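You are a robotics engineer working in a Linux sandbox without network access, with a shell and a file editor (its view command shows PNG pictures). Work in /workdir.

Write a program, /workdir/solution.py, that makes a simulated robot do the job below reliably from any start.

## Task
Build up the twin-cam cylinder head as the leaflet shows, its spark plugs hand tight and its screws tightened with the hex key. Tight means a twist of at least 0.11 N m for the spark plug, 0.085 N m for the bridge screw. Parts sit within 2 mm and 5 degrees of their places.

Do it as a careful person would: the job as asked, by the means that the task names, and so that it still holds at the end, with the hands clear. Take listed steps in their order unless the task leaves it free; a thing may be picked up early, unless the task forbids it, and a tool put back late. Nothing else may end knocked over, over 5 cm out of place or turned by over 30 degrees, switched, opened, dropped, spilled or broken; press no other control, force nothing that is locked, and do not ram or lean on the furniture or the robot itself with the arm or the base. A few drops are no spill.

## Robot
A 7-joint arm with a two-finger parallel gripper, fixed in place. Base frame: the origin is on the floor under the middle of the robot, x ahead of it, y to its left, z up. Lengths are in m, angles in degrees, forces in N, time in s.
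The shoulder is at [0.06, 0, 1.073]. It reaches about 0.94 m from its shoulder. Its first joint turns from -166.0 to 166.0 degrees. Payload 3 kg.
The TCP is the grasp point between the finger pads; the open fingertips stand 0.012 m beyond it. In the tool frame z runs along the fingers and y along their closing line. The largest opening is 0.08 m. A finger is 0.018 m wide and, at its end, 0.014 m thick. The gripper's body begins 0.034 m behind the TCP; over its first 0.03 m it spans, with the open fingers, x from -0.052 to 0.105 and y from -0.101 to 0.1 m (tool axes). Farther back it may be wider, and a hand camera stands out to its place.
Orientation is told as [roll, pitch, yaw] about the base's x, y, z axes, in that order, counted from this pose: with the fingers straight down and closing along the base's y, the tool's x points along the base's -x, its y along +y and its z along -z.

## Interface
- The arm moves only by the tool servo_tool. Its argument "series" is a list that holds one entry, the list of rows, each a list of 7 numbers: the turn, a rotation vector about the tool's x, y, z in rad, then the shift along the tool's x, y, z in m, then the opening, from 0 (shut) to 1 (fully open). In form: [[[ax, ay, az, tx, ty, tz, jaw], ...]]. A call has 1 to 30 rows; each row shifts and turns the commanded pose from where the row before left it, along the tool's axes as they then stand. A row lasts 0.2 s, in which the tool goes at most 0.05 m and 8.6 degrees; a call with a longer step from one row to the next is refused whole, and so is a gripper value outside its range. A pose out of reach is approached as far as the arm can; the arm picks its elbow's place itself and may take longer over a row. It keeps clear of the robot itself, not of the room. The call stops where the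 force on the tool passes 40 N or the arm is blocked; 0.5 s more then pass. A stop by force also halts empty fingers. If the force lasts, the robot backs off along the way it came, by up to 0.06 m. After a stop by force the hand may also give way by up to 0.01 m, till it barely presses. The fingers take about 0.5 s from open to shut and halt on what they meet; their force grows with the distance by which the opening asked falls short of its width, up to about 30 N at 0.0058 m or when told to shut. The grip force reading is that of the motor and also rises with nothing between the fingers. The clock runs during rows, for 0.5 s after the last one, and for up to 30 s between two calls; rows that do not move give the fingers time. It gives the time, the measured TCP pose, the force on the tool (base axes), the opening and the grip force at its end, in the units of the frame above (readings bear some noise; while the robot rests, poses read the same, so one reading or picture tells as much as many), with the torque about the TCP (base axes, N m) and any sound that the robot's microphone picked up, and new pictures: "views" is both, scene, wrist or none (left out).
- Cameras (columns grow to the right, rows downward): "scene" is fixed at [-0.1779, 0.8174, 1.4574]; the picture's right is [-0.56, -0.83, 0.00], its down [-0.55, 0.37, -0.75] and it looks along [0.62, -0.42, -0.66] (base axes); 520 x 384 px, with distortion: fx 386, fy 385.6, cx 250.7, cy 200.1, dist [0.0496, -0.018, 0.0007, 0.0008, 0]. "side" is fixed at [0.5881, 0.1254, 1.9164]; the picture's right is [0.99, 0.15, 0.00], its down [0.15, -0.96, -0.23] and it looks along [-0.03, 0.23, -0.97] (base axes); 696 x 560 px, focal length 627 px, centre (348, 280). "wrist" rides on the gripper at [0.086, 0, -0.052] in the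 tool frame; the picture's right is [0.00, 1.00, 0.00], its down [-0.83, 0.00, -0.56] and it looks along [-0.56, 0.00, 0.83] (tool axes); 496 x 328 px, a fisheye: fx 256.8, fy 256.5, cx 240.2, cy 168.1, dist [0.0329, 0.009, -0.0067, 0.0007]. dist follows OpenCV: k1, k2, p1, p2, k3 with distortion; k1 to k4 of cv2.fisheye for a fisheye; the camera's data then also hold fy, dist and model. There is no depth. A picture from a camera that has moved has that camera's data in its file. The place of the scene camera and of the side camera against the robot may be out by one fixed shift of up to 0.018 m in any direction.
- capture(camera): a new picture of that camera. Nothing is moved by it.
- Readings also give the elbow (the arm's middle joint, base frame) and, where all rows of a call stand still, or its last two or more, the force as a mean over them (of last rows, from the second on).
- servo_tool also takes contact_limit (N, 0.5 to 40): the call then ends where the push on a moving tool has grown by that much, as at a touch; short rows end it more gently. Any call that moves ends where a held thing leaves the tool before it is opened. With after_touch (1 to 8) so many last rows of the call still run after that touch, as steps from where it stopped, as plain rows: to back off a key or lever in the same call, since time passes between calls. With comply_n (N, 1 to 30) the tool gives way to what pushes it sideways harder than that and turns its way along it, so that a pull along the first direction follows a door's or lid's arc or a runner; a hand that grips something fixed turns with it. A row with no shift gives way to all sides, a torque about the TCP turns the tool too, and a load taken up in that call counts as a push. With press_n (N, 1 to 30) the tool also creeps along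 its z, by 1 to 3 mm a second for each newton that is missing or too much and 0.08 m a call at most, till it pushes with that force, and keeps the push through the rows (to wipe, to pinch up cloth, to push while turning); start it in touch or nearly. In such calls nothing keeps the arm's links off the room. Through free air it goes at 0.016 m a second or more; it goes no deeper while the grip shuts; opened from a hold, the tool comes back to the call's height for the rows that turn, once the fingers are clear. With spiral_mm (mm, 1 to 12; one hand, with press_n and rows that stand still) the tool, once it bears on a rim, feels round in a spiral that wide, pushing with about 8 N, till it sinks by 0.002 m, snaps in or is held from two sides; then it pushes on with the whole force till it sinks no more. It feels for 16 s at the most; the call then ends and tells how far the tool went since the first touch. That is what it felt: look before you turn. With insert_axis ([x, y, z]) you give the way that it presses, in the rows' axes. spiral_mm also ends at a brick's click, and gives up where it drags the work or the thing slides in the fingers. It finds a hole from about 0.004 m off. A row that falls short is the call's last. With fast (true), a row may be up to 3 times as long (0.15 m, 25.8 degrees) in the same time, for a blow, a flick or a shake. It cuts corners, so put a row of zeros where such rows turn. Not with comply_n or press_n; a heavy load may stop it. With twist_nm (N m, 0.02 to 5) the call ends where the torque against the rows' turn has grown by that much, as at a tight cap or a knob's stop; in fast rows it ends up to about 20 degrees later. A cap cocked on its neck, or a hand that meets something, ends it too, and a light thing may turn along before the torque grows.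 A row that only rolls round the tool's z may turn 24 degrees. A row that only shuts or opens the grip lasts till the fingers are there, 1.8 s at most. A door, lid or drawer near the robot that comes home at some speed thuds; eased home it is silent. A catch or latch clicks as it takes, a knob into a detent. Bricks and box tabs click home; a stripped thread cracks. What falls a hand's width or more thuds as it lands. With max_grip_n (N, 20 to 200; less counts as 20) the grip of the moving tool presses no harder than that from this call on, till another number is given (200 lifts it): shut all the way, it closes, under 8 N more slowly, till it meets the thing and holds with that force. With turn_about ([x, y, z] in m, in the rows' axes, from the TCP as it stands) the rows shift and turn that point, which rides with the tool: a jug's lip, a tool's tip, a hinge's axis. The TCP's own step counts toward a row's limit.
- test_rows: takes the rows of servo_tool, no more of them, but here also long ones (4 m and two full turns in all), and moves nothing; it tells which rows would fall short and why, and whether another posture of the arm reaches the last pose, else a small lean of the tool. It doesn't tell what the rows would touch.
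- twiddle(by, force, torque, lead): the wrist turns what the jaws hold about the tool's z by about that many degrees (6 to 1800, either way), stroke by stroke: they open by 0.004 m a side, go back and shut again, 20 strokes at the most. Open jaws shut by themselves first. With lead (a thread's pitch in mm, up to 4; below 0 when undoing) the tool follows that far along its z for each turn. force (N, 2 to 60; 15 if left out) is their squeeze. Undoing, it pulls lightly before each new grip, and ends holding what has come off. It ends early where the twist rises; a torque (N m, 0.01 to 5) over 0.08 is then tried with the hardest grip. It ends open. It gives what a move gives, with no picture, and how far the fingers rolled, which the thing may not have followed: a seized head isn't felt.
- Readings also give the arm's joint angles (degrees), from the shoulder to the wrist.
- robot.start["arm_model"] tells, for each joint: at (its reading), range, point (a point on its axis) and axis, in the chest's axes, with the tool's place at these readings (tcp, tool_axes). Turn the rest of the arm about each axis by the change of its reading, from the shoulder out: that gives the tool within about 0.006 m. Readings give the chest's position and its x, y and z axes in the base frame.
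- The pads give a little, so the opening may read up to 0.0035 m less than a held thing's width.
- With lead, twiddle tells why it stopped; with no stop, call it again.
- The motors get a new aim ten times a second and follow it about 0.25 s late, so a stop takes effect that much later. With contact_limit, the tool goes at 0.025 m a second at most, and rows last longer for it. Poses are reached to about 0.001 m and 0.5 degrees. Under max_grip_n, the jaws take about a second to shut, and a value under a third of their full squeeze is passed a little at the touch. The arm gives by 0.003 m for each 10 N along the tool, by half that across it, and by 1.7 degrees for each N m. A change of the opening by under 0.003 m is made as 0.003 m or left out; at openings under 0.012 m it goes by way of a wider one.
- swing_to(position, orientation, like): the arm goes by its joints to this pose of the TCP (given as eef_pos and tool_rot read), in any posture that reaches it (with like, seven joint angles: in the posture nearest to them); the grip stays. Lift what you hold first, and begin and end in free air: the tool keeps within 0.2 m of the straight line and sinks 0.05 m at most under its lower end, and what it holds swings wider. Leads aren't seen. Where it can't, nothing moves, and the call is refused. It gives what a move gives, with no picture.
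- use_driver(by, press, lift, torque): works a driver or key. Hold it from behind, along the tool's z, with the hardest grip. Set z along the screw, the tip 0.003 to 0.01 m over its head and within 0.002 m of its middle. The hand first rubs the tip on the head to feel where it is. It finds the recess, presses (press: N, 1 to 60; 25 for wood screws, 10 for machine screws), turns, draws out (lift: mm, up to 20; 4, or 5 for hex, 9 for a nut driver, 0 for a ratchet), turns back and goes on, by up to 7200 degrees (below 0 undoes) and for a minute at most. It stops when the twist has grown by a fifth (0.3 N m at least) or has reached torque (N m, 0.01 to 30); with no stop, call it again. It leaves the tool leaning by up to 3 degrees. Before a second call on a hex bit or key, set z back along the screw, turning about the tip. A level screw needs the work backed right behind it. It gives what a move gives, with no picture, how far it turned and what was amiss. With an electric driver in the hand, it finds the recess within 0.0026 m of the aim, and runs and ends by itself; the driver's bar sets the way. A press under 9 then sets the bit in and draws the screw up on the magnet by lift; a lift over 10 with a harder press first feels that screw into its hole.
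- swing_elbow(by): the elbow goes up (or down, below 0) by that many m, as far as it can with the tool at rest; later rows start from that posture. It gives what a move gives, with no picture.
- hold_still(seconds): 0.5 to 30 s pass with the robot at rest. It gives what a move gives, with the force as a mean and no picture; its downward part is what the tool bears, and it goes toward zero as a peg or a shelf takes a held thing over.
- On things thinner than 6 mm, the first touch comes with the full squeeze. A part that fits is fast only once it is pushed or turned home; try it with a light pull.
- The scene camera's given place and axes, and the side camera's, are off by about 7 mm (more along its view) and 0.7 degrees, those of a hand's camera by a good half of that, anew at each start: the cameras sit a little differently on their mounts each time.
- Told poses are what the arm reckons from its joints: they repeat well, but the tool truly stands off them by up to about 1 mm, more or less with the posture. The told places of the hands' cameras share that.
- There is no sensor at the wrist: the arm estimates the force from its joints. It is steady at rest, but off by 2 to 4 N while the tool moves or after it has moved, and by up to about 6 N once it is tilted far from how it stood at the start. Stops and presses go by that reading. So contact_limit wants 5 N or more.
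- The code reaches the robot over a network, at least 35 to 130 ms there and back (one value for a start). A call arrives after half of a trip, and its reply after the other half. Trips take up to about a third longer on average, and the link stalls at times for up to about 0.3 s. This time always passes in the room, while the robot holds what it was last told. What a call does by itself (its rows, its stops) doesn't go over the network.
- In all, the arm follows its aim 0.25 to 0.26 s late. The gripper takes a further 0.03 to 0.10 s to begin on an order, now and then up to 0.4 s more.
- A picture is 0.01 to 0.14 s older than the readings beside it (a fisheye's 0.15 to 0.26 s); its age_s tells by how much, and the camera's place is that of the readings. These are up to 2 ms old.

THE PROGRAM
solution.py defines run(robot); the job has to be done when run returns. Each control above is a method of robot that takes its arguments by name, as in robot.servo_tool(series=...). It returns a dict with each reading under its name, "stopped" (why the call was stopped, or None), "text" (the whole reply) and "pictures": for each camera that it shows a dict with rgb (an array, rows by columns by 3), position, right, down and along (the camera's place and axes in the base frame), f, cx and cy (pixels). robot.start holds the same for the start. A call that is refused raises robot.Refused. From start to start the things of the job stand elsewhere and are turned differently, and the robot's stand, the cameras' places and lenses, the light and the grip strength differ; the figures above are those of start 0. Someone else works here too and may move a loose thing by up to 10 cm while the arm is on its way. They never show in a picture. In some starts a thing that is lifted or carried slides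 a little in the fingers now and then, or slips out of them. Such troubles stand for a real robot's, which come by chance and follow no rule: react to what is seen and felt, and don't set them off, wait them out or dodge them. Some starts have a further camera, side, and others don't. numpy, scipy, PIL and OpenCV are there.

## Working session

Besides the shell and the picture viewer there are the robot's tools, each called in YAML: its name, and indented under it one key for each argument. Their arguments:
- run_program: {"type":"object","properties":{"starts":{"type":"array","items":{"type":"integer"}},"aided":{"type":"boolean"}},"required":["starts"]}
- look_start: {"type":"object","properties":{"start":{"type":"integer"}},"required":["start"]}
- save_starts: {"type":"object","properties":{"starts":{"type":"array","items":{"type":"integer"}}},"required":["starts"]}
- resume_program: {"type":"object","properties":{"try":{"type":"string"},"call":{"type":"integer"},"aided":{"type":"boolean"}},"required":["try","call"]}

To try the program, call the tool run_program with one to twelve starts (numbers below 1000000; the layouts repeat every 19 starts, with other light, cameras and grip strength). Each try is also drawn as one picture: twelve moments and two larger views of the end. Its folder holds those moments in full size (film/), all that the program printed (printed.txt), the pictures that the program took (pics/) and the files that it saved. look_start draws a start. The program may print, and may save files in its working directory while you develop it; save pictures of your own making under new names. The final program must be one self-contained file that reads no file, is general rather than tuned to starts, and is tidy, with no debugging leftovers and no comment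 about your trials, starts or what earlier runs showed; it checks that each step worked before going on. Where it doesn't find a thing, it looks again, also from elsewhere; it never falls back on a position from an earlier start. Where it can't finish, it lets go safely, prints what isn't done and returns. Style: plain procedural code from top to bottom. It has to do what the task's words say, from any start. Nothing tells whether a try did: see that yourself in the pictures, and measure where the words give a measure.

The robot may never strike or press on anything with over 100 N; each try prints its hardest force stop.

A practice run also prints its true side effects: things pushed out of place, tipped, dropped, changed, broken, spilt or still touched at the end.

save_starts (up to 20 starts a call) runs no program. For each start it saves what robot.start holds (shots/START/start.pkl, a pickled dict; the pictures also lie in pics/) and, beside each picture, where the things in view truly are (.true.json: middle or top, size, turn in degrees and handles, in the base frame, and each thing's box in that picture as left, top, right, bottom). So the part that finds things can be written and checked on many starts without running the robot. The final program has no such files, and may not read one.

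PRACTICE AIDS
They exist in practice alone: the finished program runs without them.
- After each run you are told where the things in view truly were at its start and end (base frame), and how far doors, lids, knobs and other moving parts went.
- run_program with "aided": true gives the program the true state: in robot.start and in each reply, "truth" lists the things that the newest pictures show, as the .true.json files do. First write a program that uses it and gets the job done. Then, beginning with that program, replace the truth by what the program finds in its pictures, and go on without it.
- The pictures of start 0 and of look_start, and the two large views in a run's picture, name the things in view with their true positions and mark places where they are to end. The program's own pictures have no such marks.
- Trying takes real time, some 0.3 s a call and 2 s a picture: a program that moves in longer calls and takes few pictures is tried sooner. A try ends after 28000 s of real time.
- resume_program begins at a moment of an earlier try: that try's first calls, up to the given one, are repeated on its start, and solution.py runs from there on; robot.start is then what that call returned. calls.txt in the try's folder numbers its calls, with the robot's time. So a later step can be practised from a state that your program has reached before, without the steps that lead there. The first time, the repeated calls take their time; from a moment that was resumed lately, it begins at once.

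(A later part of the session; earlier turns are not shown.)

run_program:
  starts: [19,2,23,25,26,27,28,32,34,35,36,37]
  aided: true

```text
start 19: the program ran to its end; ended at 2146 s after 708 calls; force stops 0; side effects: none; picture: runs/028_start19/film.png
truly, at the start (base frame, m): large tappet middle [0.404, 0.539, 0.752], turned -155.0 degrees; large tappet middle [0.351, 0.584, 0.752], turned -72.0 degrees; large tappet middle [0.488, 0.376, 0.752], turned 19.0 degrees; large tappet middle [0.26, 0.65, 0.752], turned 178.0 degrees; small tappet middle [0.36, 0.445, 0.752], turned -87.0 degrees; small tappet middle [0.471, 0.293, 0.752], turned -98.0 degrees; small tappet middle [0.419, 0.474, 0.752], turned 132.0 degrees; small tappet middle [0.214, 0.744, 0.752], turned -170.0 degrees; inlet camshaft middle [0.407, 0.655, 0.776], turned -39.0 degrees; exhaust camshaft middle [0.462, 0.714, 0.776], turned -39.0 degrees; bearing bridge middle [0.791, 0.272, 0.749], turned 74.0 degrees; bearing bridge middle [0.925, 0.089, 0.749], turned -130.0 degrees; spark plug middle [0.543, 0.181, 0.75], turned 136.0 degrees; spark plug middle [0.739, 0.202, 0.75], turned -145.0 degrees; bridge screw middle [0.803, 0.447, 0.744], turned 114.0 degrees; bridge screw middle [0.672, 0.107, 0.744], turned 27.0 degrees
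truly, at the end (base frame, m): large tappet middle [0.631, 0.504, 0.819], turned 20.0 degrees; large tappet middle [0.656, 0.48, 0.819], turned 63.0 degrees; large tappet middle [0.691, 0.445, 0.819], turned -25.0 degrees; large tappet middle [0.716, 0.42, 0.819], turned 4.0 degrees; small tappet middle [0.63, 0.384, 0.819], turned 68.0 degrees; small tappet middle [0.571, 0.443, 0.819], turned -53.0 degrees; small tappet middle [0.596, 0.419, 0.819], turned -65.0 degrees; small tappet middle [0.655, 0.359, 0.819], turned -166.0 degrees; inlet camshaft middle [0.664, 0.472, 0.844], turned -45.0 degrees; exhaust camshaft middle [0.607, 0.407, 0.844], turned -45.0 degrees; bearing bridge middle [0.581, 0.494, 0.854], turned -44.0 degrees; bearing bridge middle [0.705, 0.369, 0.854], turned 135.0 degrees; spark plug middle [0.614, 0.461, 0.848], turned 173.0 degrees; spark plug middle [0.673, 0.402, 0.848], turned -161.0 degrees; bridge screw middle [0.835, 0.333, 0.755], turned 77.0 degrees; bridge screw middle [0.536, 0.449, 0.859], turned -76.0 degrees
660 Trying again: the screw lies where neither the hand nor the key gets at it
666 Trying again: the screw lies where neither the hand nor the key gets at it
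672 Trying again: the screw lies where neither the hand nor the key gets at it
678 Trying again: the screw lies where neither the hand nor the key gets at it
701 Trying again: the screw lies where neither the hand nor the key gets at it
707 Trying again: the screw lies where neither the hand nor the key gets at it
707 Stopped: a step failed again and again
708 Not done: screw, 1 not fitted and 3 not known to be tight
708 Not done: the key is not known to be back in its stand
708 end t=2146 cpu=405

start 2: the program ran to its end; ended at 1679 s after 563 calls; force stops 0; side effects: none; picture: runs/028_start2/film.png
truly, at the start (base frame, m): large tappet middle [0.574, 0.169, 0.752], turned -38.0 degrees; large tappet middle [0.496, 0.015, 0.752], turned 67.0 degrees; large tappet middle [0.548, 0.299, 0.752], turned 24.0 degrees; large tappet middle [0.485, 0.118, 0.752], turned 28.0 degrees; small tappet middle [0.718, 0.321, 0.752], turned -123.0 degrees; small tappet middle [0.463, -0.135, 0.752], turned -45.0 degrees; small tappet middle [0.55, 0.041, 0.752], turned 28.0 degrees; small tappet middle [0.524, -0.124, 0.752], turned 35.0 degrees; inlet camshaft middle [0.677, 0.13, 0.776], turned -102.0 degrees; exhaust camshaft middle [0.754, 0.108, 0.776], turned -102.0 degrees; bearing bridge middle [0.471, -0.232, 0.749], turned 63.0 degrees; bearing bridge middle [0.647, -0.388, 0.749], turned -73.0 degrees; spark plug middle [0.654, -0.633, 0.75], turned -103.0 degrees; spark plug middle [0.706, -0.297, 0.75], turned -107.0 degrees; bridge screw middle [0.601, -0.452, 0.744], turned 108.0 degrees; bridge screw middle [0.442, -0.559, 0.744], turned 105.0 degrees
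truly, at the end (base frame, m): large tappet middle [0.703, -0.21, 0.819], turned 153.0 degrees; large tappet middle [0.703, -0.126, 0.819], turned -92.0 degrees; large tappet middle [0.703, -0.091, 0.819], turned -85.0 degrees; large tappet middle [0.703, -0.175, 0.819], turned -12.0 degrees; small tappet middle [0.617, -0.09, 0.819], turned 43.0 degrees; small tappet middle [0.617, -0.125, 0.819], turned -5.0 degrees; small tappet middle [0.617, -0.175, 0.819], turned 77.0 degrees; small tappet middle [0.617, -0.21, 0.819], turned 97.0 degrees; inlet camshaft middle [0.703, -0.137, 0.844], turned -90.0 degrees; exhaust camshaft middle [0.617, -0.143, 0.844], turned -90.0 degrees; bearing bridge middle [0.66, -0.062, 0.854], turned -90.0 degrees; bearing bridge middle [0.66, -0.238, 0.854], turned -90.0 degrees; spark plug middle [0.66, -0.108, 0.848], turned 116.0 degrees; spark plug middle [0.66, -0.192, 0.848], turned -65.0 degrees; bridge screw middle [0.724, -0.062, 0.859], turned -87.0 degrees; bridge screw middle [0.596, -0.062, 0.859], turned -165.0 degrees
506 Trying again: the key has slipped out of the fingers
562 Stopped: the key lies where the hand cannot get at it
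563 Not done: screw, 1 not fitted and 3 not known to be tight
563 Not done: the key is not known to be back in its stand
563 end t=1679 cpu=225

start 23: the program ran to its end; ended at 2017 s after 730 calls; force stops 0; side effects: ch key was pushed out of place; picture: runs/028_start23/film.png
truly, at the start (base frame, m): large tappet middle [0.247, 0.514, 0.752], turned 118.0 degrees; large tappet middle [0.357, 0.166, 0.752], turned 91.0 degrees; large tappet middle [0.298, 0.244, 0.752], turned 130.0 degrees; large tappet middle [0.447, 0.033, 0.752], turned -43.0 degrees; small tappet middle [0.257, 0.335, 0.752], turned -64.0 degrees; small tappet middle [0.445, 0.281, 0.752], turned 146.0 degrees; small tappet middle [0.343, 0.373, 0.752], turned 21.0 degrees; small tappet middle [0.348, 0.268, 0.752], turned -93.0 degrees; inlet camshaft middle [0.509, 0.291, 0.759], turned -136.0 degrees; exhaust camshaft middle [0.473, 0.486, 0.776], turned -44.0 degrees; bearing bridge middle [0.58, -0.093, 0.749], turned -125.0 degrees; bearing bridge middle [0.804, 0.04, 0.749], turned -57.0 degrees; spark plug middle [0.905, -0.17, 0.75], turned 9.0 degrees; spark plug middle [0.538, 0.081, 0.75], turned -54.0 degrees; bridge screw middle [0.736, 0.266, 0.744], turned 17.0 degrees; bridge screw middle [0.76, 0.074, 0.744], turned -25.0 degrees
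truly, at the end (base frame, m): large tappet middle [0.596, 0.256, 0.819], turned -76.0 degrees; large tappet middle [0.656, 0.197, 0.819], turned -174.0 degrees; large tappet middle [0.68, 0.172, 0.819], turned -5.0 degrees; large tappet middle [0.621, 0.232, 0.819], turned -89.0 degrees; small tappet middle [0.535, 0.195, 0.819], turned 90.0 degrees; small tappet middle [0.62, 0.112, 0.819], turned -49.0 degrees; small tappet middle [0.56, 0.171, 0.819], turned 137.0 degrees; small tappet middle [0.595, 0.136, 0.819], turned 2.0 degrees; inlet camshaft middle [0.629, 0.224, 0.844], turned -45.0 degrees; exhaust camshaft middle [0.572, 0.159, 0.844], turned -45.0 degrees; bearing bridge middle [0.546, 0.246, 0.854], turned -45.0 degrees; bearing bridge middle [0.67, 0.122, 0.854], turned -45.0 degrees; spark plug middle [0.638, 0.154, 0.848], turned 145.0 degrees; spark plug middle [0.578, 0.214, 0.848], turned 65.0 degrees; bridge screw middle [0.625, 0.077, 0.859], turned -139.0 degrees; bridge screw middle [0.591, 0.292, 0.859], turned -37.0 degrees
119 Trying again: the arm did not get there: None
128 Trying again: the arm did not get there: None
137 Trying again: the arm did not get there: None
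482 Trying again: the arm did not get there: None
664 Trying again: the fingers met something on the way to the screw
677 Trying again: the fingers met something on the way to the screw
690 Trying again: the fingers met something on the way to the screw
703 Trying again: the fingers met something on the way to the screw
716 Trying again: the fingers met something on the way to the screw
729 Trying again: the fingers met something on the way to the screw
729 Stopped: a step failed again and again
730 Not done: screw, 1 not fitted and 3 not known to be tight
730 Not done: the key is not known to be back in its stand
730 end t=2017 cpu=274

start 25: the program ran to its end; ended at 2578 s after 709 calls; force stops 0; side effects: none; picture: runs/028_start25/film.png
truly, at the start (base frame, m): large tappet middle [-0.002, 0.774, 0.752], turned 58.0 degrees; large tappet middle [0.0, 0.614, 0.752], turned -48.0 degrees; large tappet middle [0.116, 0.53, 0.752], turned -4.0 degrees; large tappet middle [0.289, 0.369, 0.752], turned 97.0 degrees; small tappet middle [0.17, 0.468, 0.752], turned 35.0 degrees; small tappet middle [0.009, 0.519, 0.752], turned -141.0 degrees; small tappet middle [0.064, 0.727, 0.752], turned 97.0 degrees; small tappet middle [0.096, 0.469, 0.752], turned -155.0 degrees; inlet camshaft middle [0.527, 0.561, 0.759], turned 138.0 degrees; exhaust camshaft middle [0.327, 0.736, 0.758], turned -48.0 degrees; bearing bridge middle [0.543, 0.304, 0.749], turned 59.0 degrees; bearing bridge middle [0.479, 0.267, 0.749], turned -137.0 degrees; spark plug middle [0.45, 0.093, 0.75], turned -143.0 degrees; spark plug middle [0.675, 0.094, 0.75], turned -111.0 degrees; bridge screw middle [0.387, 0.354, 0.752], turned -36.0 degrees; bridge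 screw middle [0.648, 0.437, 0.744], turned 22.0 degrees
truly, at the end (base frame, m): large tappet middle [0.444, 0.48, 0.819], turned -7.0 degrees; large tappet middle [0.384, 0.539, 0.819], turned -113.0 degrees; large tappet middle [0.409, 0.514, 0.819], turned -159.0 degrees; large tappet middle [0.469, 0.455, 0.819], turned -147.0 degrees; small tappet middle [0.324, 0.478, 0.819], turned 0.0 degrees; small tappet middle [0.348, 0.454, 0.819], turned 103.0 degrees; small tappet middle [0.383, 0.419, 0.819], turned -98.0 degrees; small tappet middle [0.407, 0.394, 0.819], turned -160.0 degrees; inlet camshaft middle [0.417, 0.507, 0.844], turned -45.0 degrees; exhaust camshaft middle [0.36, 0.442, 0.844], turned -45.0 degrees; bearing bridge middle [0.334, 0.529, 0.853], turned -45.0 degrees; bearing bridge middle [0.458, 0.404, 0.853], turned -45.0 degrees; spark plug middle [0.366, 0.496, 0.848], turned -70.0 degrees; spark plug middle [0.426, 0.437, 0.848], turned -145.0 degrees; bridge screw middle [0.503, 0.45, 0.853], turned -178.0 degrees; bridge screw middle [0.379, 0.574, 0.853], turned 3.0 degrees
602 Trying again: the fingers did not get hold of the screw
709 end t=2578 cpu=198

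start 26: the program ran to its end; ended at 2466 s after 637 calls; force stops 2, the hardest at 40 N; side effects: none; picture: runs/028_start26/film.png
truly, at the start (base frame, m): large tappet middle [0.68, 0.416, 0.752], turned 164.0 degrees; large tappet middle [0.34, 0.489, 0.752], turned -109.0 degrees; large tappet middle [0.285, 0.547, 0.752], turned 159.0 degrees; large tappet middle [0.265, 0.175, 0.752], turned -152.0 degrees; small tappet middle [0.313, 0.4, 0.752], turned -114.0 degrees; small tappet middle [0.447, 0.69, 0.752], turned 84.0 degrees; small tappet middle [0.286, 0.236, 0.752], turned 176.0 degrees; small tappet middle [0.271, 0.298, 0.752], turned -37.0 degrees; inlet camshaft middle [0.445, 0.49, 0.776], turned -101.0 degrees; exhaust camshaft middle [0.523, 0.469, 0.776], turned -101.0 degrees; bearing bridge middle [0.435, 0.04, 0.749], turned 109.0 degrees; bearing bridge middle [0.608, 0.203, 0.749], turned 170.0 degrees; spark plug middle [0.434, -0.114, 0.75], turned -127.0 degrees; spark plug middle [0.547, 0.058, 0.75], turned 134.0 degrees; bridge screw middle [0.318, 0.1, 0.744], turned -108.0 degrees; bridge screw middle [0.242, -0.248, 0.744], turned -168.0 degrees
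truly, at the end (base frame, m): large tappet middle [0.503, 0.175, 0.819], turned 84.0 degrees; large tappet middle [0.503, 0.224, 0.819], turned -149.0 degrees; large tappet middle [0.503, 0.26, 0.819], turned 139.0 degrees; large tappet middle [0.503, 0.14, 0.819], turned 108.0 degrees; small tappet middle [0.417, 0.225, 0.819], turned 164.0 degrees; small tappet middle [0.417, 0.175, 0.819], turned 133.0 degrees; small tappet middle [0.417, 0.141, 0.819], turned 67.0 degrees; small tappet middle [0.417, 0.26, 0.819], turned -27.0 degrees; inlet camshaft middle [0.503, 0.213, 0.844], turned -90.0 degrees; exhaust camshaft middle [0.417, 0.208, 0.844], turned -90.0 degrees; bearing bridge middle [0.46, 0.288, 0.853], turned -90.0 degrees; bearing bridge middle [0.46, 0.112, 0.853], turned -90.0 degrees; spark plug middle [0.46, 0.242, 0.848], turned -128.0 degrees; spark plug middle [0.46, 0.158, 0.848], turned -179.0 degrees; bridge screw middle [0.396, 0.112, 0.853], turned -52.0 degrees; bridge screw middle [0.524, 0.288, 0.853], turned -116.0 degrees
637 end t=2466 cpu=156

start 27: the program ran to its end; ended at 2321 s after 741 calls; force stops 0; side effects: none; picture: runs/028_start27/film.png
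truly, at the start (base frame, m): large tappet middle [0.178, 0.667, 0.752], turned 35.0 degrees; large tappet middle [0.231, 0.63, 0.752], turned 92.0 degrees; large tappet middle [0.1, 0.568, 0.752], turned 7.0 degrees; large tappet middle [0.001, 0.736, 0.752], turned -62.0 degrees; small tappet middle [0.089, 0.642, 0.752], turned -172.0 degrees; small tappet middle [0.181, 0.765, 0.752], turned -34.0 degrees; small tappet middle [0.038, 0.612, 0.752], turned 150.0 degrees; small tappet middle [0.151, 0.61, 0.752], turned -106.0 degrees; inlet camshaft middle [0.319, 0.398, 0.759], turned 152.0 degrees; exhaust camshaft middle [0.352, 0.807, 0.776], turned -49.0 degrees; bearing bridge middle [0.592, 0.396, 0.749], turned 141.0 degrees; bearing bridge middle [0.655, 0.563, 0.749], turned 47.0 degrees; spark plug middle [0.741, 0.166, 0.75], turned -162.0 degrees; spark plug middle [0.699, 0.423, 0.75], turned -61.0 degrees; bridge screw middle [0.596, 0.551, 0.749], turned 71.0 degrees; bridge screw middle [0.479, 0.33, 0.744], turned -78.0 degrees
truly, at the end (base frame, m): large tappet middle [0.515, 0.551, 0.819], turned 170.0 degrees; large tappet middle [0.539, 0.526, 0.819], turned -173.0 degrees; large tappet middle [0.48, 0.585, 0.819], turned -39.0 degrees; large tappet middle [0.455, 0.61, 0.819], turned -108.0 degrees; small tappet middle [0.454, 0.49, 0.819], turned -177.0 degrees; small tappet middle [0.419, 0.525, 0.819], turned 94.0 degrees; small tappet middle [0.394, 0.549, 0.819], turned -164.0 degrees; small tappet middle [0.478, 0.465, 0.819], turned 8.0 degrees; inlet camshaft middle [0.488, 0.577, 0.844], turned -45.0 degrees; exhaust camshaft middle [0.431, 0.512, 0.844], turned -45.0 degrees; bearing bridge middle [0.404, 0.6, 0.854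], turned 135.0 degrees; bearing bridge middle [0.529, 0.475, 0.854], turned 136.0 degrees; spark plug middle [0.437, 0.567, 0.848], turned 54.0 degrees; spark plug middle [0.496, 0.508, 0.848], turned -164.0 degrees; bridge screw middle [0.479, 0.419, 0.853], turned 65.0 degrees; bridge screw middle [0.144, 0.597, 0.744], turned 58.0 degrees
661 Trying again: the screw lies where neither the hand nor the key gets at it
710 Trying again: the screw lies where neither the hand nor the key gets at it
716 Trying again: the screw lies where neither the hand nor the key gets at it
722 Trying again: the screw lies where neither the hand nor the key gets at it
728 Trying again: the screw lies where neither the hand nor the key gets at it
734 Trying again: the screw lies where neither the hand nor the key gets at it
740 Trying again: the screw lies where neither the hand nor the key gets at it
740 Stopped: a step failed again and again
741 Not done: screw, 1 not fitted and 3 not known to be tight
741 Not done: the key is not known to be back in its stand
741 end t=2321 cpu=558

start 28: the program ran to its end; ended at 2719 s after 794 calls; force stops 0; side effects: none; picture: runs/028_start28/film.png
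truly, at the start (base frame, m): large tappet middle [0.91, 0.201, 0.752], turned -8.0 degrees; large tappet middle [0.492, 0.073, 0.752], turned -99.0 degrees; large tappet middle [0.577, 0.109, 0.752], turned 121.0 degrees; large tappet middle [0.493, -0.127, 0.752], turned 1.0 degrees; small tappet middle [0.585, 0.216, 0.752], turned 120.0 degrees; small tappet middle [0.577, -0.068, 0.752], turned 104.0 degrees; small tappet middle [0.552, 0.358, 0.752], turned 141.0 degrees; small tappet middle [0.782, 0.384, 0.752], turned 20.0 degrees; inlet camshaft middle [0.668, 0.062, 0.759], turned -4.0 degrees; exhaust camshaft middle [0.771, 0.217, 0.776], turned -90.0 degrees; bearing bridge middle [0.732, -0.271, 0.749], turned -80.0 degrees; bearing bridge middle [0.741, -0.359, 0.749], turned -108.0 degrees; spark plug middle [0.483, -0.322, 0.75], turned 28.0 degrees; spark plug middle [0.599, -0.251, 0.75], turned -115.0 degrees; bridge screw middle [0.704, -0.461, 0.744], turned -124.0 degrees; bridge screw middle [0.54, -0.539, 0.744], turned -126.0 degrees
truly, at the end (base frame, m): large tappet middle [0.753, -0.16, 0.819], turned 62.0 degrees; large tappet middle [0.753, -0.041, 0.819], turned -139.0 degrees; large tappet middle [0.753, -0.125, 0.819], turned 120.0 degrees; large tappet middle [0.753, -0.076, 0.819], turned 168.0 degrees; small tappet middle [0.667, -0.076, 0.819], turned 131.0 degrees; small tappet middle [0.667, -0.125, 0.819], turned 72.0 degrees; small tappet middle [0.667, -0.041, 0.819], turned 129.0 degrees; small tappet middle [0.667, -0.16, 0.819], turned 140.0 degrees; inlet camshaft middle [0.753, -0.087, 0.844], turned -90.0 degrees; exhaust camshaft middle [0.667, -0.092, 0.844], turned -90.0 degrees; bearing bridge middle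 [0.71, -0.188, 0.853], turned -90.0 degrees; bearing bridge middle [0.71, -0.012, 0.853], turned 90.0 degrees; spark plug middle [0.71, -0.058, 0.848], turned 0.0 degrees; spark plug middle [0.71, -0.142, 0.848], turned 163.0 degrees; bridge screw middle [0.646, -0.188, 0.853], turned -163.0 degrees; bridge screw middle [0.646, -0.012, 0.853], turned -178.0 degrees
127 Trying again: the large tappet has slipped out of the fingers
415 Trying again: the arm did not get there: stopped in row 2: the held thing left the tool; the commanded pose is now the measured one
760 Trying again: the arm did not get there: stopped in row 4: the held thing left the tool; the commanded pose is now the measured one
794 end t=2719 cpu=187

start 32: the program ran to its end; ended at 3008 s after 775 calls; force stops 0; side effects: none; picture: runs/028_start32/film.png
truly, at the start (base frame, m): large tappet middle [0.489, 0.507, 0.752], turned 161.0 degrees; large tappet middle [0.156, 0.441, 0.752], turned -132.0 degrees; large tappet middle [0.272, 0.236, 0.752], turned -39.0 degrees; large tappet middle [0.066, 0.529, 0.752], turned -6.0 degrees; small tappet middle [-0.007, 0.488, 0.752], turned -30.0 degrees; small tappet middle [0.288, 0.652, 0.752], turned 153.0 degrees; small tappet middle [0.27, 0.352, 0.752], turned -64.0 degrees; small tappet middle [0.186, 0.322, 0.752], turned 42.0 degrees; inlet camshaft middle [0.196, 0.508, 0.776], turned -41.0 degrees; exhaust camshaft middle [0.253, 0.564, 0.776], turned -41.0 degrees; bearing bridge middle [0.6, 0.164, 0.749], turned 7.0 degrees; bearing bridge middle [0.763, 0.198, 0.749], turned 9.0 degrees; spark plug middle [0.376, 0.13, 0.75], turned 29.0 degrees; spark plug middle [0.512, -0.039, 0.75], turned 42.0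 degrees; bridge screw middle [0.402, 0.174, 0.744], turned -170.0 degrees; bridge screw middle [0.667, 0.102, 0.744], turned 83.0 degrees
truly, at the end (base frame, m): large tappet middle [0.539, 0.314, 0.819], turned 96.0 degrees; large tappet middle [0.479, 0.373, 0.819], turned 5.0 degrees; large tappet middle [0.515, 0.338, 0.819], turned 36.0 degrees; large tappet middle [0.455, 0.398, 0.819], turned -132.0 degrees; small tappet middle [0.394, 0.337, 0.819], turned 35.0 degrees; small tappet middle [0.419, 0.312, 0.819], turned -113.0 degrees; small tappet middle [0.454, 0.278, 0.819], turned -169.0 degrees; small tappet middle [0.479, 0.253, 0.819], turned -86.0 degrees; inlet camshaft middle [0.487, 0.365, 0.844], turned -45.0 degrees; exhaust camshaft middle [0.431, 0.301, 0.844], turned -45.0 degrees; bearing bridge middle [0.529, 0.263, 0.854], turned -44.0 degrees; bearing bridge middle [0.404, 0.388, 0.853], turned 135.0 degrees; spark plug middle [0.437, 0.355, 0.848], turned 179.0 degrees; spark plug middle [0.496, 0.296, 0.848], turned -160.0 degrees; bridge screw middle [0.574, 0.309, 0.858], turned -13.0 degrees; bridge screw middle [0.45, 0.433, 0.853], turned -63.0 degrees
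775 Not done: screw, 0 not fitted and 1 not known to be tight
775 end t=3008 cpu=214

start 34: the program ran to its end; ended at 2476 s after 668 calls; force stops 0; side effects: none; picture: runs/028_start34/film.png
truly, at the start (base frame, m): large tappet middle [0.45, 0.129, 0.752], turned 5.0 degrees; large tappet middle [0.526, 0.06, 0.752], turned 159.0 degrees; large tappet middle [0.538, 0.231, 0.752], turned 114.0 degrees; large tappet middle [0.545, 0.175, 0.752], turned -140.0 degrees; small tappet middle [0.482, -0.075, 0.752], turned 13.0 degrees; small tappet middle [0.5, 0.329, 0.752], turned 117.0 degrees; small tappet middle [0.583, 0.088, 0.752], turned -8.0 degrees; small tappet middle [0.429, -0.251, 0.752], turned 40.0 degrees; inlet camshaft middle [0.645, 0.134, 0.776], turned -89.0 degrees; exhaust camshaft middle [0.83, 0.197, 0.758], turned -94.0 degrees; bearing bridge middle [0.499, -0.196, 0.749], turned 11.0 degrees; bearing bridge middle [0.732, -0.396, 0.749], turned -63.0 degrees; spark plug middle [0.447, -0.446, 0.75], turned -159.0 degrees; spark plug middle [0.61, -0.399, 0.75], turned 8.0 degrees; bridge screw middle [0.659, -0.304, 0.744], turned -163.0 degrees; bridge screw middle [0.83, -0.143, 0.744], turned -78.0 degrees
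truly, at the end (base frame, m): large tappet middle [0.703, -0.126, 0.819], turned -143.0 degrees; large tappet middle [0.703, -0.175, 0.819], turned 119.0 degrees; large tappet middle [0.703, -0.09, 0.819], turned 74.0 degrees; large tappet middle [0.703, -0.21, 0.819], turned -9.0 degrees; small tappet middle [0.617, -0.21, 0.819], turned -107.0 degrees; small tappet middle [0.617, -0.09, 0.819], turned 77.0 degrees; small tappet middle [0.617, -0.126, 0.819], turned 91.0 degrees; small tappet middle [0.617, -0.174, 0.819], turned 52.0 degrees; inlet camshaft middle [0.703, -0.136, 0.844], turned -90.0 degrees; exhaust camshaft middle [0.617, -0.142, 0.844], turned -90.0 degrees; bearing bridge middle [0.66, -0.238, 0.853], turned -90.0 degrees; bearing bridge middle [0.66, -0.062, 0.853], turned -90.0 degrees; spark plug middle [0.66, -0.108, 0.848], turned -10.0 degrees; spark plug middle [0.66, -0.192, 0.848], turned 160.0 degrees; bridge screw middle [0.724, -0.062, 0.853], turned -70.0 degrees; bridge screw middle [0.724, -0.238, 0.853], turned -107.0 degrees
598 Trying again: the key has not stayed in the block
668 Not done: screw, 0 not fitted and 1 not known to be tight
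668 end t=2476 cpu=135

start 35: the program ran to its end; ended at 2949 s after 830 calls; force stops 0; side effects: none; picture: runs/028_start35/film.png
truly, at the start (base frame, m): large tappet middle [0.229, 0.493, 0.752], turned -58.0 degrees; large tappet middle [0.148, 0.494, 0.752], turned 127.0 degrees; large tappet middle [0.439, 0.178, 0.752], turned 142.0 degrees; large tappet middle [0.305, 0.513, 0.752], turned 67.0 degrees; small tappet middle [0.466, 0.259, 0.752], turned -177.0 degrees; small tappet middle [0.409, 0.412, 0.752], turned 77.0 degrees; small tappet middle [0.342, 0.312, 0.752], turned -109.0 degrees; small tappet middle [0.234, 0.608, 0.752], turned 56.0 degrees; inlet camshaft middle [0.404, 0.55, 0.776], turned -28.0 degrees; exhaust camshaft middle [0.447, 0.618, 0.776], turned -28.0 degrees; bearing bridge middle [0.811, 0.313, 0.749], turned 46.0 degrees; bearing bridge middle [0.766, 0.136, 0.749], turned 27.0 degrees; spark plug middle [0.884, 0.177, 0.75], turned -122.0 degrees; spark plug middle [0.743, 0.269, 0.75], turned 125.0 degrees; bridge screw middle [0.491, 0.195, 0.744], turned -94.0 degrees; bridge screw middle [0.47, 0.315, 0.748], turned -10.0 degrees
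truly, at the end (base frame, m): large tappet middle [0.597, 0.398, 0.819], turned -112.0 degrees; large tappet middle [0.621, 0.373, 0.819], turned -19.0 degrees; large tappet middle [0.656, 0.338, 0.819], turned -123.0 degrees; large tappet middle [0.681, 0.314, 0.819], turned -178.0 degrees; small tappet middle [0.62, 0.253, 0.819], turned -119.0 degrees; small tappet middle [0.595, 0.278, 0.819], turned -79.0 degrees; small tappet middle [0.56, 0.312, 0.819], turned 26.0 degrees; small tappet middle [0.536, 0.337, 0.819], turned 31.0 degrees; inlet camshaft middle [0.629, 0.365, 0.844], turned -45.0 degrees; exhaust camshaft middle [0.572, 0.3, 0.844], turned -45.0 degrees; bearing bridge middle [0.67, 0.263, 0.853], turned 135.0 degrees; bearing bridge middle [0.546, 0.387, 0.853], turned -45.0 degrees; spark plug middle [0.578, 0.355, 0.848], turned -69.0 degrees; spark plug middle [0.638, 0.296, 0.848], turned -85.0 degrees; bridge screw middle [0.501, 0.342, 0.853], turned -143.0 degrees; bridge screw middle [0.716, 0.308, 0.853], turned 14.0 degrees
60 Trying again: the plug has slipped out of the fingers
206 Trying again: the large tappet has slipped out of the fingers
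527 Trying again: the screw has slid in the fingers
830 end t=2949 cpu=298

start 36: the program ran to its end; ended at 2507 s after 602 calls; force stops 0; side effects: none; picture: runs/028_start36/film.png
truly, at the start (base frame, m): large tappet middle [0.135, 0.526, 0.752], turned -132.0 degrees; large tappet middle [0.048, 0.518, 0.752], turned -93.0 degrees; large tappet middle [-0.056, 0.599, 0.752], turned -40.0 degrees; large tappet middle [0.335, 0.8, 0.752], turned -174.0 degrees; small tappet middle [0.066, 0.62, 0.752], turned 123.0 degrees; small tappet middle [0.309, 0.609, 0.752], turned -87.0 degrees; small tappet middle [0.137, 0.455, 0.752], turned 6.0 degrees; small tappet middle [0.26, 0.366, 0.752], turned -162.0 degrees; inlet camshaft middle [0.155, 0.669, 0.776], turned -42.0 degrees; exhaust camshaft middle [0.212, 0.725, 0.776], turned -42.0 degrees; bearing bridge middle [0.583, 0.302, 0.749], turned 118.0 degrees; bearing bridge middle [0.546, 0.195, 0.749], turned -131.0 degrees; spark plug middle [0.356, 0.279, 0.75], turned 79.0 degrees; spark plug middle [0.639, 0.069, 0.75], turned 179.0 degrees; bridge screw middle [0.754, 0.294, 0.744], turned -136.0 degrees; bridge screw middle [0.295, 0.255, 0.744], turned -111.0 degrees
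truly, at the end (base frame, m): large tappet middle [0.384, 0.539, 0.819], turned 164.0 degrees; large tappet middle [0.444, 0.48, 0.819], turned -126.0 degrees; large tappet middle [0.409, 0.515, 0.819], turned -105.0 degrees; large tappet middle [0.468, 0.455, 0.819], turned -108.0 degrees; small tappet middle [0.383, 0.419, 0.819], turned 79.0 degrees; small tappet middle [0.408, 0.394, 0.819], turned 137.0 degrees; small tappet middle [0.324, 0.479, 0.819], turned -160.0 degrees; small tappet middle [0.348, 0.453, 0.819], turned -38.0 degrees; inlet camshaft middle [0.417, 0.507, 0.844], turned -45.0 degrees; exhaust camshaft middle [0.36, 0.442, 0.844], turned -45.0 degrees; bearing bridge middle [0.458, 0.405, 0.853], turned -45.0 degrees; bearing bridge middle [0.333, 0.529, 0.854], turned -45.0 degrees; spark plug middle [0.426, 0.437, 0.848], turned -155.0 degrees; spark plug middle [0.366, 0.497, 0.848], turned -51.0 degrees; bridge screw middle [0.288, 0.484, 0.855], turned -102.0 degrees; bridge screw middle [0.379, 0.574, 0.853], turned -61.0 degrees
194 Trying again: the large tappet has slipped out of the fingers
602 Not done: screw, 0 not fitted and 1 not known to be tight
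602 end t=2507 cpu=111

start 37: the program ran to its end; ended at 2210 s after 621 calls; force stops 0; side effects: none; picture: runs/028_start37/film.png
truly, at the start (base frame, m): large tappet middle [0.921, 0.118, 0.752], turned 145.0 degrees; large tappet middle [0.576, -0.002, 0.752], turned 156.0 degrees; large tappet middle [0.584, 0.168, 0.752], turned 69.0 degrees; large tappet middle [0.842, -0.01, 0.752], turned -91.0 degrees; small tappet middle [0.492, 0.157, 0.752], turned 54.0 degrees; small tappet middle [0.589, 0.114, 0.752], turned 85.0 degrees; small tappet middle [0.492, -0.016, 0.752], turned -83.0 degrees; small tappet middle [0.499, 0.271, 0.752], turned -91.0 degrees; inlet camshaft middle [0.69, 0.188, 0.776], turned -90.0 degrees; exhaust camshaft middle [0.58, 0.339, 0.758], turned -80.0 degrees; bearing bridge middle [0.744, -0.281, 0.749], turned 88.0 degrees; bearing bridge middle [0.56, -0.162, 0.749], turned 156.0 degrees; spark plug middle [0.481, -0.331, 0.75], turned -25.0 degrees; spark plug middle [0.545, -0.557, 0.75], turned -141.0 degrees; bridge screw middle [0.725, -0.382, 0.744], turned -34.0 degrees; bridge screw middle [0.497, -0.448, 0.744], turned -167.0 degrees
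truly, at the end (base frame, m): large tappet middle [0.753, -0.125, 0.819], turned -55.0 degrees; large tappet middle [0.753, -0.075, 0.819], turned -34.0 degrees; large tappet middle [0.753, -0.041, 0.819], turned 29.0 degrees; large tappet middle [0.753, -0.16, 0.819], turned -100.0 degrees; small tappet middle [0.667, -0.124, 0.819], turned -175.0 degrees; small tappet middle [0.667, -0.041, 0.819], turned 35.0 degrees; small tappet middle [0.667, -0.076, 0.819], turned 149.0 degrees; small tappet middle [0.667, -0.16, 0.819], turned 98.0 degrees; inlet camshaft middle [0.753, -0.087, 0.844], turned -90.0 degrees; exhaust camshaft middle [0.667, -0.093, 0.844], turned -90.0 degrees; bearing bridge middle [0.71, -0.188, 0.854], turned 90.0 degrees; bearing bridge middle [0.71, -0.012, 0.853], turned -90.0 degrees; spark plug middle [0.71, -0.058, 0.848], turned 130.0 degrees; spark plug middle [0.71, -0.142, 0.848], turned 161.0 degrees; bridge screw middle [0.646, -0.012, 0.853], turned -178.0 degrees; bridge screw middle [0.774, -0.012, 0.853], turned -105.0 degrees
621 Not done: screw, 0 not fitted and 1 not known to be tight
621 end t=2210 cpu=118
```

```bash
cd /workdir; for s in 32 34 36 37; do echo "== $s"; grep -h "use_driver\|tighten_screw\|gauge ->.*\|PRINT" runs/028_start$s/log.txt | awk '/tighten_screw/{f=1} f' | sed 's/joints allow[^|]*| //; s/  */ /g; s/ F \[[^]]*\]//; s/\* use_driver/ud/; s/| stopped//' | cut -c1-150; done | head -190
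```

```text
== 32
 660 1820 tighten_screw screw<-88.0 -64.0 20.7|0.00 0.00 1.00>
 669 1840 gauge -> 0.001136 cam669 held-nominal [-0.2 -0. -0.8]
 675 1906 ud <-86.4 -64.9 157.5|-0.01 -0.00 -1.00> turned: 283.0
 676 1958 ud <-87.5 -64.9 155.0|-0.01 -0.01 -1.00> turned: 846.0
 677 2003 ud <-87.1 -64.4 152.5|-0.01 -0.01 -1.00> turned: 737.0
 678 2023 ud <-86.4 -65.0 145.5|-0.01 -0.01 -1.00> turned: 295.0 : the twist has grown
 679 2027 tighten_screw -> True 
 679 2027 tighten_screw screw<-88.0 64.0 20.7|0.00 0.00 1.00>
 681 2032 gauge -> 0.000638 cam681 held-nominal [-0.2 0. -1.5]
 687 2096 ud <-86.8 63.6 156.8|-0.02 -0.00 -1.00> turned: 81.0
 688 2128 ud <-86.2 58.6 159.8|-0.01 0.00 -1.00> turned: 413.0 : it turns freely and follows no thread
 689 2132 tighten_screw -> False 
 689 2132 tighten_screw screw<-88.0 64.0 20.7|0.00 0.00 1.00>
 691 2138 gauge -> 0.0002986 cam691 held-nominal [ 0. -0. -2.1]
 697 2200 ud <-86.5 61.8 156.3|-0.02 0.01 -1.00> turned: 71.0
 698 2252 ud <-86.8 63.6 156.4|-0.01 -0.01 -1.00> turned: 494.0
 699 2315 ud <-88.2 62.5 151.5|0.02 0.02 -1.00> turned: 0.0 : the bit has found no recess
 700 2318 tighten_screw -> False 
 700 2318 tighten_screw screw<-88.0 64.0 20.7|0.00 0.00 1.00>
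 702 2323 gauge -> 0.0005705 cam702 held-nominal [ 0. -0. -2.6]
 708 2378 ud <-87.9 63.0 155.1|-0.01 -0.00 -1.00> turned: 60.0
 709 2424 ud <-87.7 62.5 152.8|-0.01 -0.00 -1.00> turned: 656.0
 710 2471 ud <-89.2 62.8 151.2|-0.02 -0.01 -1.00> turned: 799.0
 711 2485 ud <-88.7 62.1 143.9|-0.01 0.00 -1.00> turned: 175.0 : the twist has grown
 712 2488 tighten_screw -> True 
 712 2488 tighten_screw screw<88.0 -64.0 20.7|0.00 0.00 1.00>
 714 2494 gauge -> 0.0005211 cam714 held-nominal [-0. -0. -3.2]
 720 2564 ud <91.6 -58.5 153.5|-0.02 -0.04 -1.00> turned: 0.0 : the bit has found no recess
 721 2567 tighten_screw -> False 
 721 2567 tighten_screw screw<88.0 -64.0 20.7|0.00 0.00 1.00>
 723 2570 gauge -> 0.0001994 cam723 held-nominal [-0.2 -0.1 -3.2]
 726 2626 ud <88.2 -64.4 153.6|-0.01 -0.01 -1.00> turned: 775.0
 727 2681 ud <88.1 -65.8 151.0|-0.01 0.00 -1.00> turned: 920.0
 728 2715 ud <88.4 -64.7 143.9|-0.01 -0.01 -1.00> turned: 503.0 : the twist has grown
 729 2719 tighten_screw -> True 
 729 2719 tighten_screw screw<88.0 64.0 20.7|0.00 0.00 1.00>
 731 2724 gauge -> 0.0002654 cam731 held-nominal [-0.3 0. -3.4]
 737 2794 ud <90.2 64.6 151.6|0.00 -0.03 -1.00> turned: 0.0 : the bit has found no recess
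 738 2797 tighten_screw -> False 
 738 2797 tighten_screw screw<88.0 64.0 20.7|0.00 0.00 1.00>
 740 2800 gauge -> 0.0003602 cam740 held-nominal [-0.2 0. -3.6]
 746 2861 ud <90.3 59.9 158.6|-0.01 0.01 -1.00> turned: 251.0
 747 2886 ud <90.2 60.3 158.1|-0.03 -0.00 -1.00> turned: 486.0 : it turns freely and follows no thread
 748 2889 tighten_screw -> False 
 748 2889 tighten_screw screw<88.0 64.0 20.7|0.00 0.00 1.00>
 750 2895 gauge -> 0.0002875 cam750 held-nominal [-0.2 0. -3.8]
 756 2965 ud <89.0 64.5 151.6|0.02 -0.01 -1.00> turned: 0.0 : the bit has found no recess
 757 2968 tighten_screw -> False 
 759 2973 gauge -> 0.0002492 cam759 held-nominal [ 0.1 -0.1 -4.3]
 775 3008 PRINT Not done: screw, 0 not fitted and 1 not known to be tight
 775 3008 PRINT end t=3008 cpu=214
== 34
 491 1346 tighten_screw screw<-88.0 -64.0 20.7|0.00 0.00 1.00>
 500 1370 gauge -> 0.0005467 cam500 held-nominal [ 0.1 -0.1 -0.7]
 521 1418 gauge -> 0.0009515 cam521 held-nominal [-0.7 0.1 -0.8]
 527 1479 ud <-87.7 -65.2 156.1|-0.01 -0.00 -1.00> turned: 381.0
 528 1532 ud <-88.2 -65.3 152.2|-0.02 -0.00 -1.00> turned: 917.0
 529 1584 ud <-88.6 -65.4 149.9|-0.02 -0.00 -1.00> turned: 733.0
 530 1592 ud <-87.9 -65.5 143.9|0.02 -0.01 -1.00> turned: 53.0 : the twist has grown
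 531 1596 tighten_screw -> True 
 531 1596 tighten_screw screw<-88.0 64.0 20.7|0.00 0.00 1.00>
 533 1599 gauge -> 0.001373 cam533 held-nominal [-0.3 0.3 -2.6]
 539 1661 ud <-87.1 62.5 152.8|0.01 0.00 -1.00> turned: 0.0 : the bit has found no recess
 540 1665 tighten_screw -> False 
 540 1665 tighten_screw screw<-88.0 64.0 20.7|0.00 0.00 1.00>
 542 1669 gauge -> 0.000784 cam542 held-nominal [-0.3 0.4 -2.9]
 548 1736 ud <-88.0 63.2 151.2|0.01 -0.01 -1.00> turned: 795.0
 549 1792 ud <-87.3 62.9 149.3|0.01 -0.00 -1.00> turned: 632.0
 550 1839 ud <-87.6 63.6 141.0|0.00 0.03 -1.00> turned: 580.0 : the twist has grown
 551 1842 tighten_screw -> True 
 551 1842 tighten_screw screw<88.0 -64.0 20.7|0.00 0.00 1.00>
 553 1847 gauge -> 0.002009 cam553 held-nominal [ 0. 0.1 -6. ]
 559 1908 ud <90.5 -63.8 156.5|0.02 -0.01 -1.00> turned: 454.0
 560 1960 ud <91.8 -67.8 155.1|-0.01 -0.00 -1.00> turned: 971.0
 561 1984 ud <93.1 -67.2 137.0|0.01 0.01 -1.00> turned: 348.0 : the work gives way under the push
 562 1988 tighten_screw -> False 
 562 1988 tighten_screw screw<88.0 -64.0 20.7|0.00 0.00 1.00>
 564 1991 gauge -> 0.00106 cam564 held-nominal [ 0.2 -0.1 -7.6]
 570 2036 ud <90.1 -62.3 125.1|0.01 0.01 -1.00> turned: 203.0 : the bit has slid off the head
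 571 2040 tighten_screw -> False 
 571 2040 tighten_screw screw<88.0 -64.0 20.7|0.00 0.00 1.00>
 573 2043 gauge -> 0.009467 cam573 held-nominal [-7.5 -0.1 -9.5]
 575 2049 gauge -> 0.004874 cam575 held-nominal [-6.6 -0.1 -7.4]
 598 2103 PRINT Trying again: the key has not stayed in the block
 598 2103 tighten_screw screw<88.0 -64.0 20.7|0.00 0.00 1.00>
 607 2125 gauge -> 0.0009139 cam607 held-nominal [ 0.3 -0.1 -1. ]
 612 2196 ud <90.4 -64.6 153.2|-0.01 0.00 -1.00> turned: 322.0 : the bit has found no recess
 613 2199 tighten_screw -> False 
 613 2199 tighten_screw screw<88.0 64.0 20.7|0.00 0.00 1.00>
 615 2205 gauge -> 0.0004027 cam615 held-nominal [ 0.4 -0.1 -1.5]
 621 2277 ud <88.7 63.2 154.1|0.00 -0.01 -1.00> turned: 855.0
 622 2332 ud <88.7 63.9 151.7|0.00 -0.01 -1.00> turned: 912.0
 623 2367 ud <88.9 63.6 143.7|0.00 0.01 -1.00> turned: 429.0 : the twist has grown
 624 2370 tighten_screw -> True 
 626 2376 gauge -> 0.001175 cam626 held-nominal [ 0.6 -0.2 -3.3]
 651 2436 gauge -> 0.000724 cam651 held-nominal [ 0.3 -0.1 -1.1]
 668 2476 PRINT Not done: screw, 0 not fitted and 1 not known to be tight
 668 2476 PRINT end t=2476 cpu=135
== 36
 509 1373 tighten_screw screw<-88.0 -64.0 20.7|0.00 0.00 1.00>
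 518 1391 gauge -> 0.0008597 cam518 held-nominal [-0.6 0. -0.4]
 521 1456 ud <-88.5 -65.8 156.6|-0.01 -0.01 -1.00> turned: 675.0
 522 1505 ud <-89.0 -61.9 159.5|0.01 -0.03 -1.00> turned: 628.0
 524 1561 ud <-90.3 -63.1 154.9|0.01 -0.03 -1.00> turned: 434.0
 526 1625 ud <-88.3 -60.3 152.2|0.03 0.02 -1.00> turned: 0.0 : the bit has found no recess
 527 1628 tighten_screw -> False 
 527 1628 tighten_screw screw<-88.0 -64.0 20.7|0.00 0.00 1.00>
 529 1631 gauge -> 0.0008173 cam529 held-nominal [-0.8 -0. -1.2]
 535 1680 ud <-89.2 -63.3 151.6|-0.01 0.03 -1.00> turned: 0.0 : the bit has found no recess
 536 1684 tighten_screw -> False 
 536 1684 tighten_screw screw<-88.0 -64.0 20.7|0.00 0.00 1.00>
 538 1689 gauge -> 0.0004601 cam538 held-nominal [-0.9 -0. -1.2]
 544 1748 ud <-90.6 -63.8 157.4|-0.02 -0.05 -1.00> turned: 343.0
 546 1822 ud <-92.1 -63.6 156.0|-0.02 -0.04 -1.00> turned: 41.0
 548 1886 ud <-92.8 -62.6 150.0|0.05 -0.00 -1.00> turned: 0.0 : the bit has found no recess
 549 1890 tighten_screw -> False 
 549 1890 tighten_screw screw<-88.0 64.0 20.7|0.00 0.00 1.00>
 551 1893 gauge -> 0.0007672 cam551 held-nominal [-0.7 -0.1 -2.3]
 557 1960 ud <-87.5 62.7 154.1|-0.02 -0.01 -1.00> turned: 451.0
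 558 2010 ud <-88.0 63.0 152.0|-0.01 -0.01 -1.00> turned: 847.0
 559 2058 ud <-87.8 64.6 149.3|-0.02 -0.02 -1.00> turned: 747.0
 560 2065 ud <-86.9 63.1 143.2|0.01 0.00 -1.00> turned: 53.0 : the twist has grown
 561 2068 tighten_screw -> True 
 561 2068 tighten_screw screw<88.0 -64.0 20.7|0.00 0.00 1.00>
 563 2072 gauge -> 0.0006756 cam563 held-nominal [-0.7 -0.1 -3.3]
 567 2145 ud <87.7 -65.9 155.3|-0.01 -0.00 -1.00> turned: 242.0
 568 2194 ud <87.5 -65.0 152.4|-0.01 -0.01 -1.00> turned: 786.0
 569 2251 ud <87.5 -64.6 148.9|-0.01 -0.01 -1.00> turned: 928.0
 570 2273 ud <87.8 -64.9 142.7|0.01 -0.01 -1.00> turned: 268.0 : the twist has grown
 571 2277 tighten_screw -> True 
 571 2277 tighten_screw screw<88.0 64.0 20.7|0.00 0.00 1.00>
 573 2280 gauge -> 0.00104 cam573 held-nominal [-0.3 0. -4.9]
 579 2352 ud <87.5 61.9 151.1|-0.02 0.00 -1.00> turned: 824.0
 580 2401 ud <88.6 62.5 148.9|-0.03 -0.01 -1.00> turned: 736.0
 582 2457 ud <88.6 62.3 141.1|0.01 -0.02 -1.00> turned: 626.0 : the twist has grown
 583 2461 tighten_screw -> True 
 585 2466 gauge -> 0.0009103 cam585 held-nominal [-0.5 0.1 -5.5]
 602 2507 PRINT Not done: screw, 0 not fitted and 1 not known to be tight
 602 2507 PRINT end t=2507 cpu=111
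== 37
 494 1338 tighten_screw screw<-88.0 -64.0 20.7|0.00 0.00 1.00>
 503 1358 gauge -> 0.0004371 cam503 held-nominal [-1.3 0. -0.2]
 527 1407 gauge -> 0.0008526 cam527 held-nominal [ 0.8 0.1 -1.4]
 530 1466 ud <-89.4 -65.1 155.8|0.00 -0.01 -1.00> turned: 412.0
 531 1522 ud <-88.1 -64.8 152.8|-0.00 -0.01 -1.00> turned: 705.0
 532 1570 ud <-88.5 -64.4 150.3|-0.01 -0.00 -1.00> turned: 737.0
 533 1588 ud <-87.8 -64.8 143.9|0.00 0.01 -1.00> turned: 236.0 : the twist has grown
 534 1591 tighten_screw -> True 
 534 1591 tighten_screw screw<-88.0 64.0 20.7|0.00 0.00 1.00>
 536 1595 gauge -> 0.00119 cam536 held-nominal [ 0.9 0.1 -3.1]
 542 1666 ud <-88.2 64.1 153.5|-0.00 -0.01 -1.00> turned: 835.0
 543 1725 ud <-89.7 64.0 149.6|0.00 -0.01 -1.00> turned: 907.0
 544 1759 ud <-88.6 63.3 142.0|0.01 0.00 -1.00> turned: 462.0 : the twist has grown
 545 1763 tighten_screw -> True 
 545 1763 tighten_screw screw<88.0 -64.0 20.7|0.00 0.00 1.00>
 547 1768 gauge -> 0.001172 cam547 held-nominal [ 1. 0.1 -4.7]
 552 1826 ud <88.2 -63.1 151.1|0.01 -0.00 -1.00> turned: 0.0 : the bit has found no recess
 553 1829 tighten_screw -> False 
 553 1829 tighten_screw screw<88.0 -64.0 20.7|0.00 0.00 1.00>
 555 1834 gauge -> 0.0003284 cam555 held-nominal [ 0.9 0. -4.8]
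 561 1890 ud <89.0 -62.9 150.4|0.01 -0.01 -1.00> turned: 0.0 : the bit has found no recess
 562 1893 tighten_screw -> False 
 562 1893 tighten_screw screw<88.0 -64.0 20.7|0.00 0.00 1.00>
 564 1898 gauge -> 0.0002737 cam564 held-nominal [ 0.7 0. -5. ]
 570 1946 ud <88.3 -62.6 149.5|0.01 -0.00 -1.00> turned: 0.0 : the bit has found no recess
 571 1950 tighten_screw -> False 
 571 1950 tighten_screw screw<88.0 64.0 20.7|0.00 0.00 1.00>
 573 1954 gauge -> 0.0004038 cam573 held-nominal [ 0.5 0. -5.3]
 579 2026 ud <88.2 63.9 150.1|-0.00 -0.01 -1.00> turned: 844.0
 580 2072 ud <87.9 63.8 147.9|-0.00 -0.03 -1.00> turned: 736.0
 581 2120 ud <87.2 63.7 139.2|0.02 0.01 -1.00> turned: 605.0 : the twist has grown
 582 2123 tighten_screw -> True 
 584 2130 gauge -> 0.001142 cam584 held-nominal [-1. 0. -5.6]
 605 2174 gauge -> 0.001129 cam605 held-nominal [-3.8 0.2 4.1]
 621 2210 PRINT Not done: screw, 0 not fitted and 1 not known to be tight
 621 2210 PRINT end t=2210 cpu=118
```

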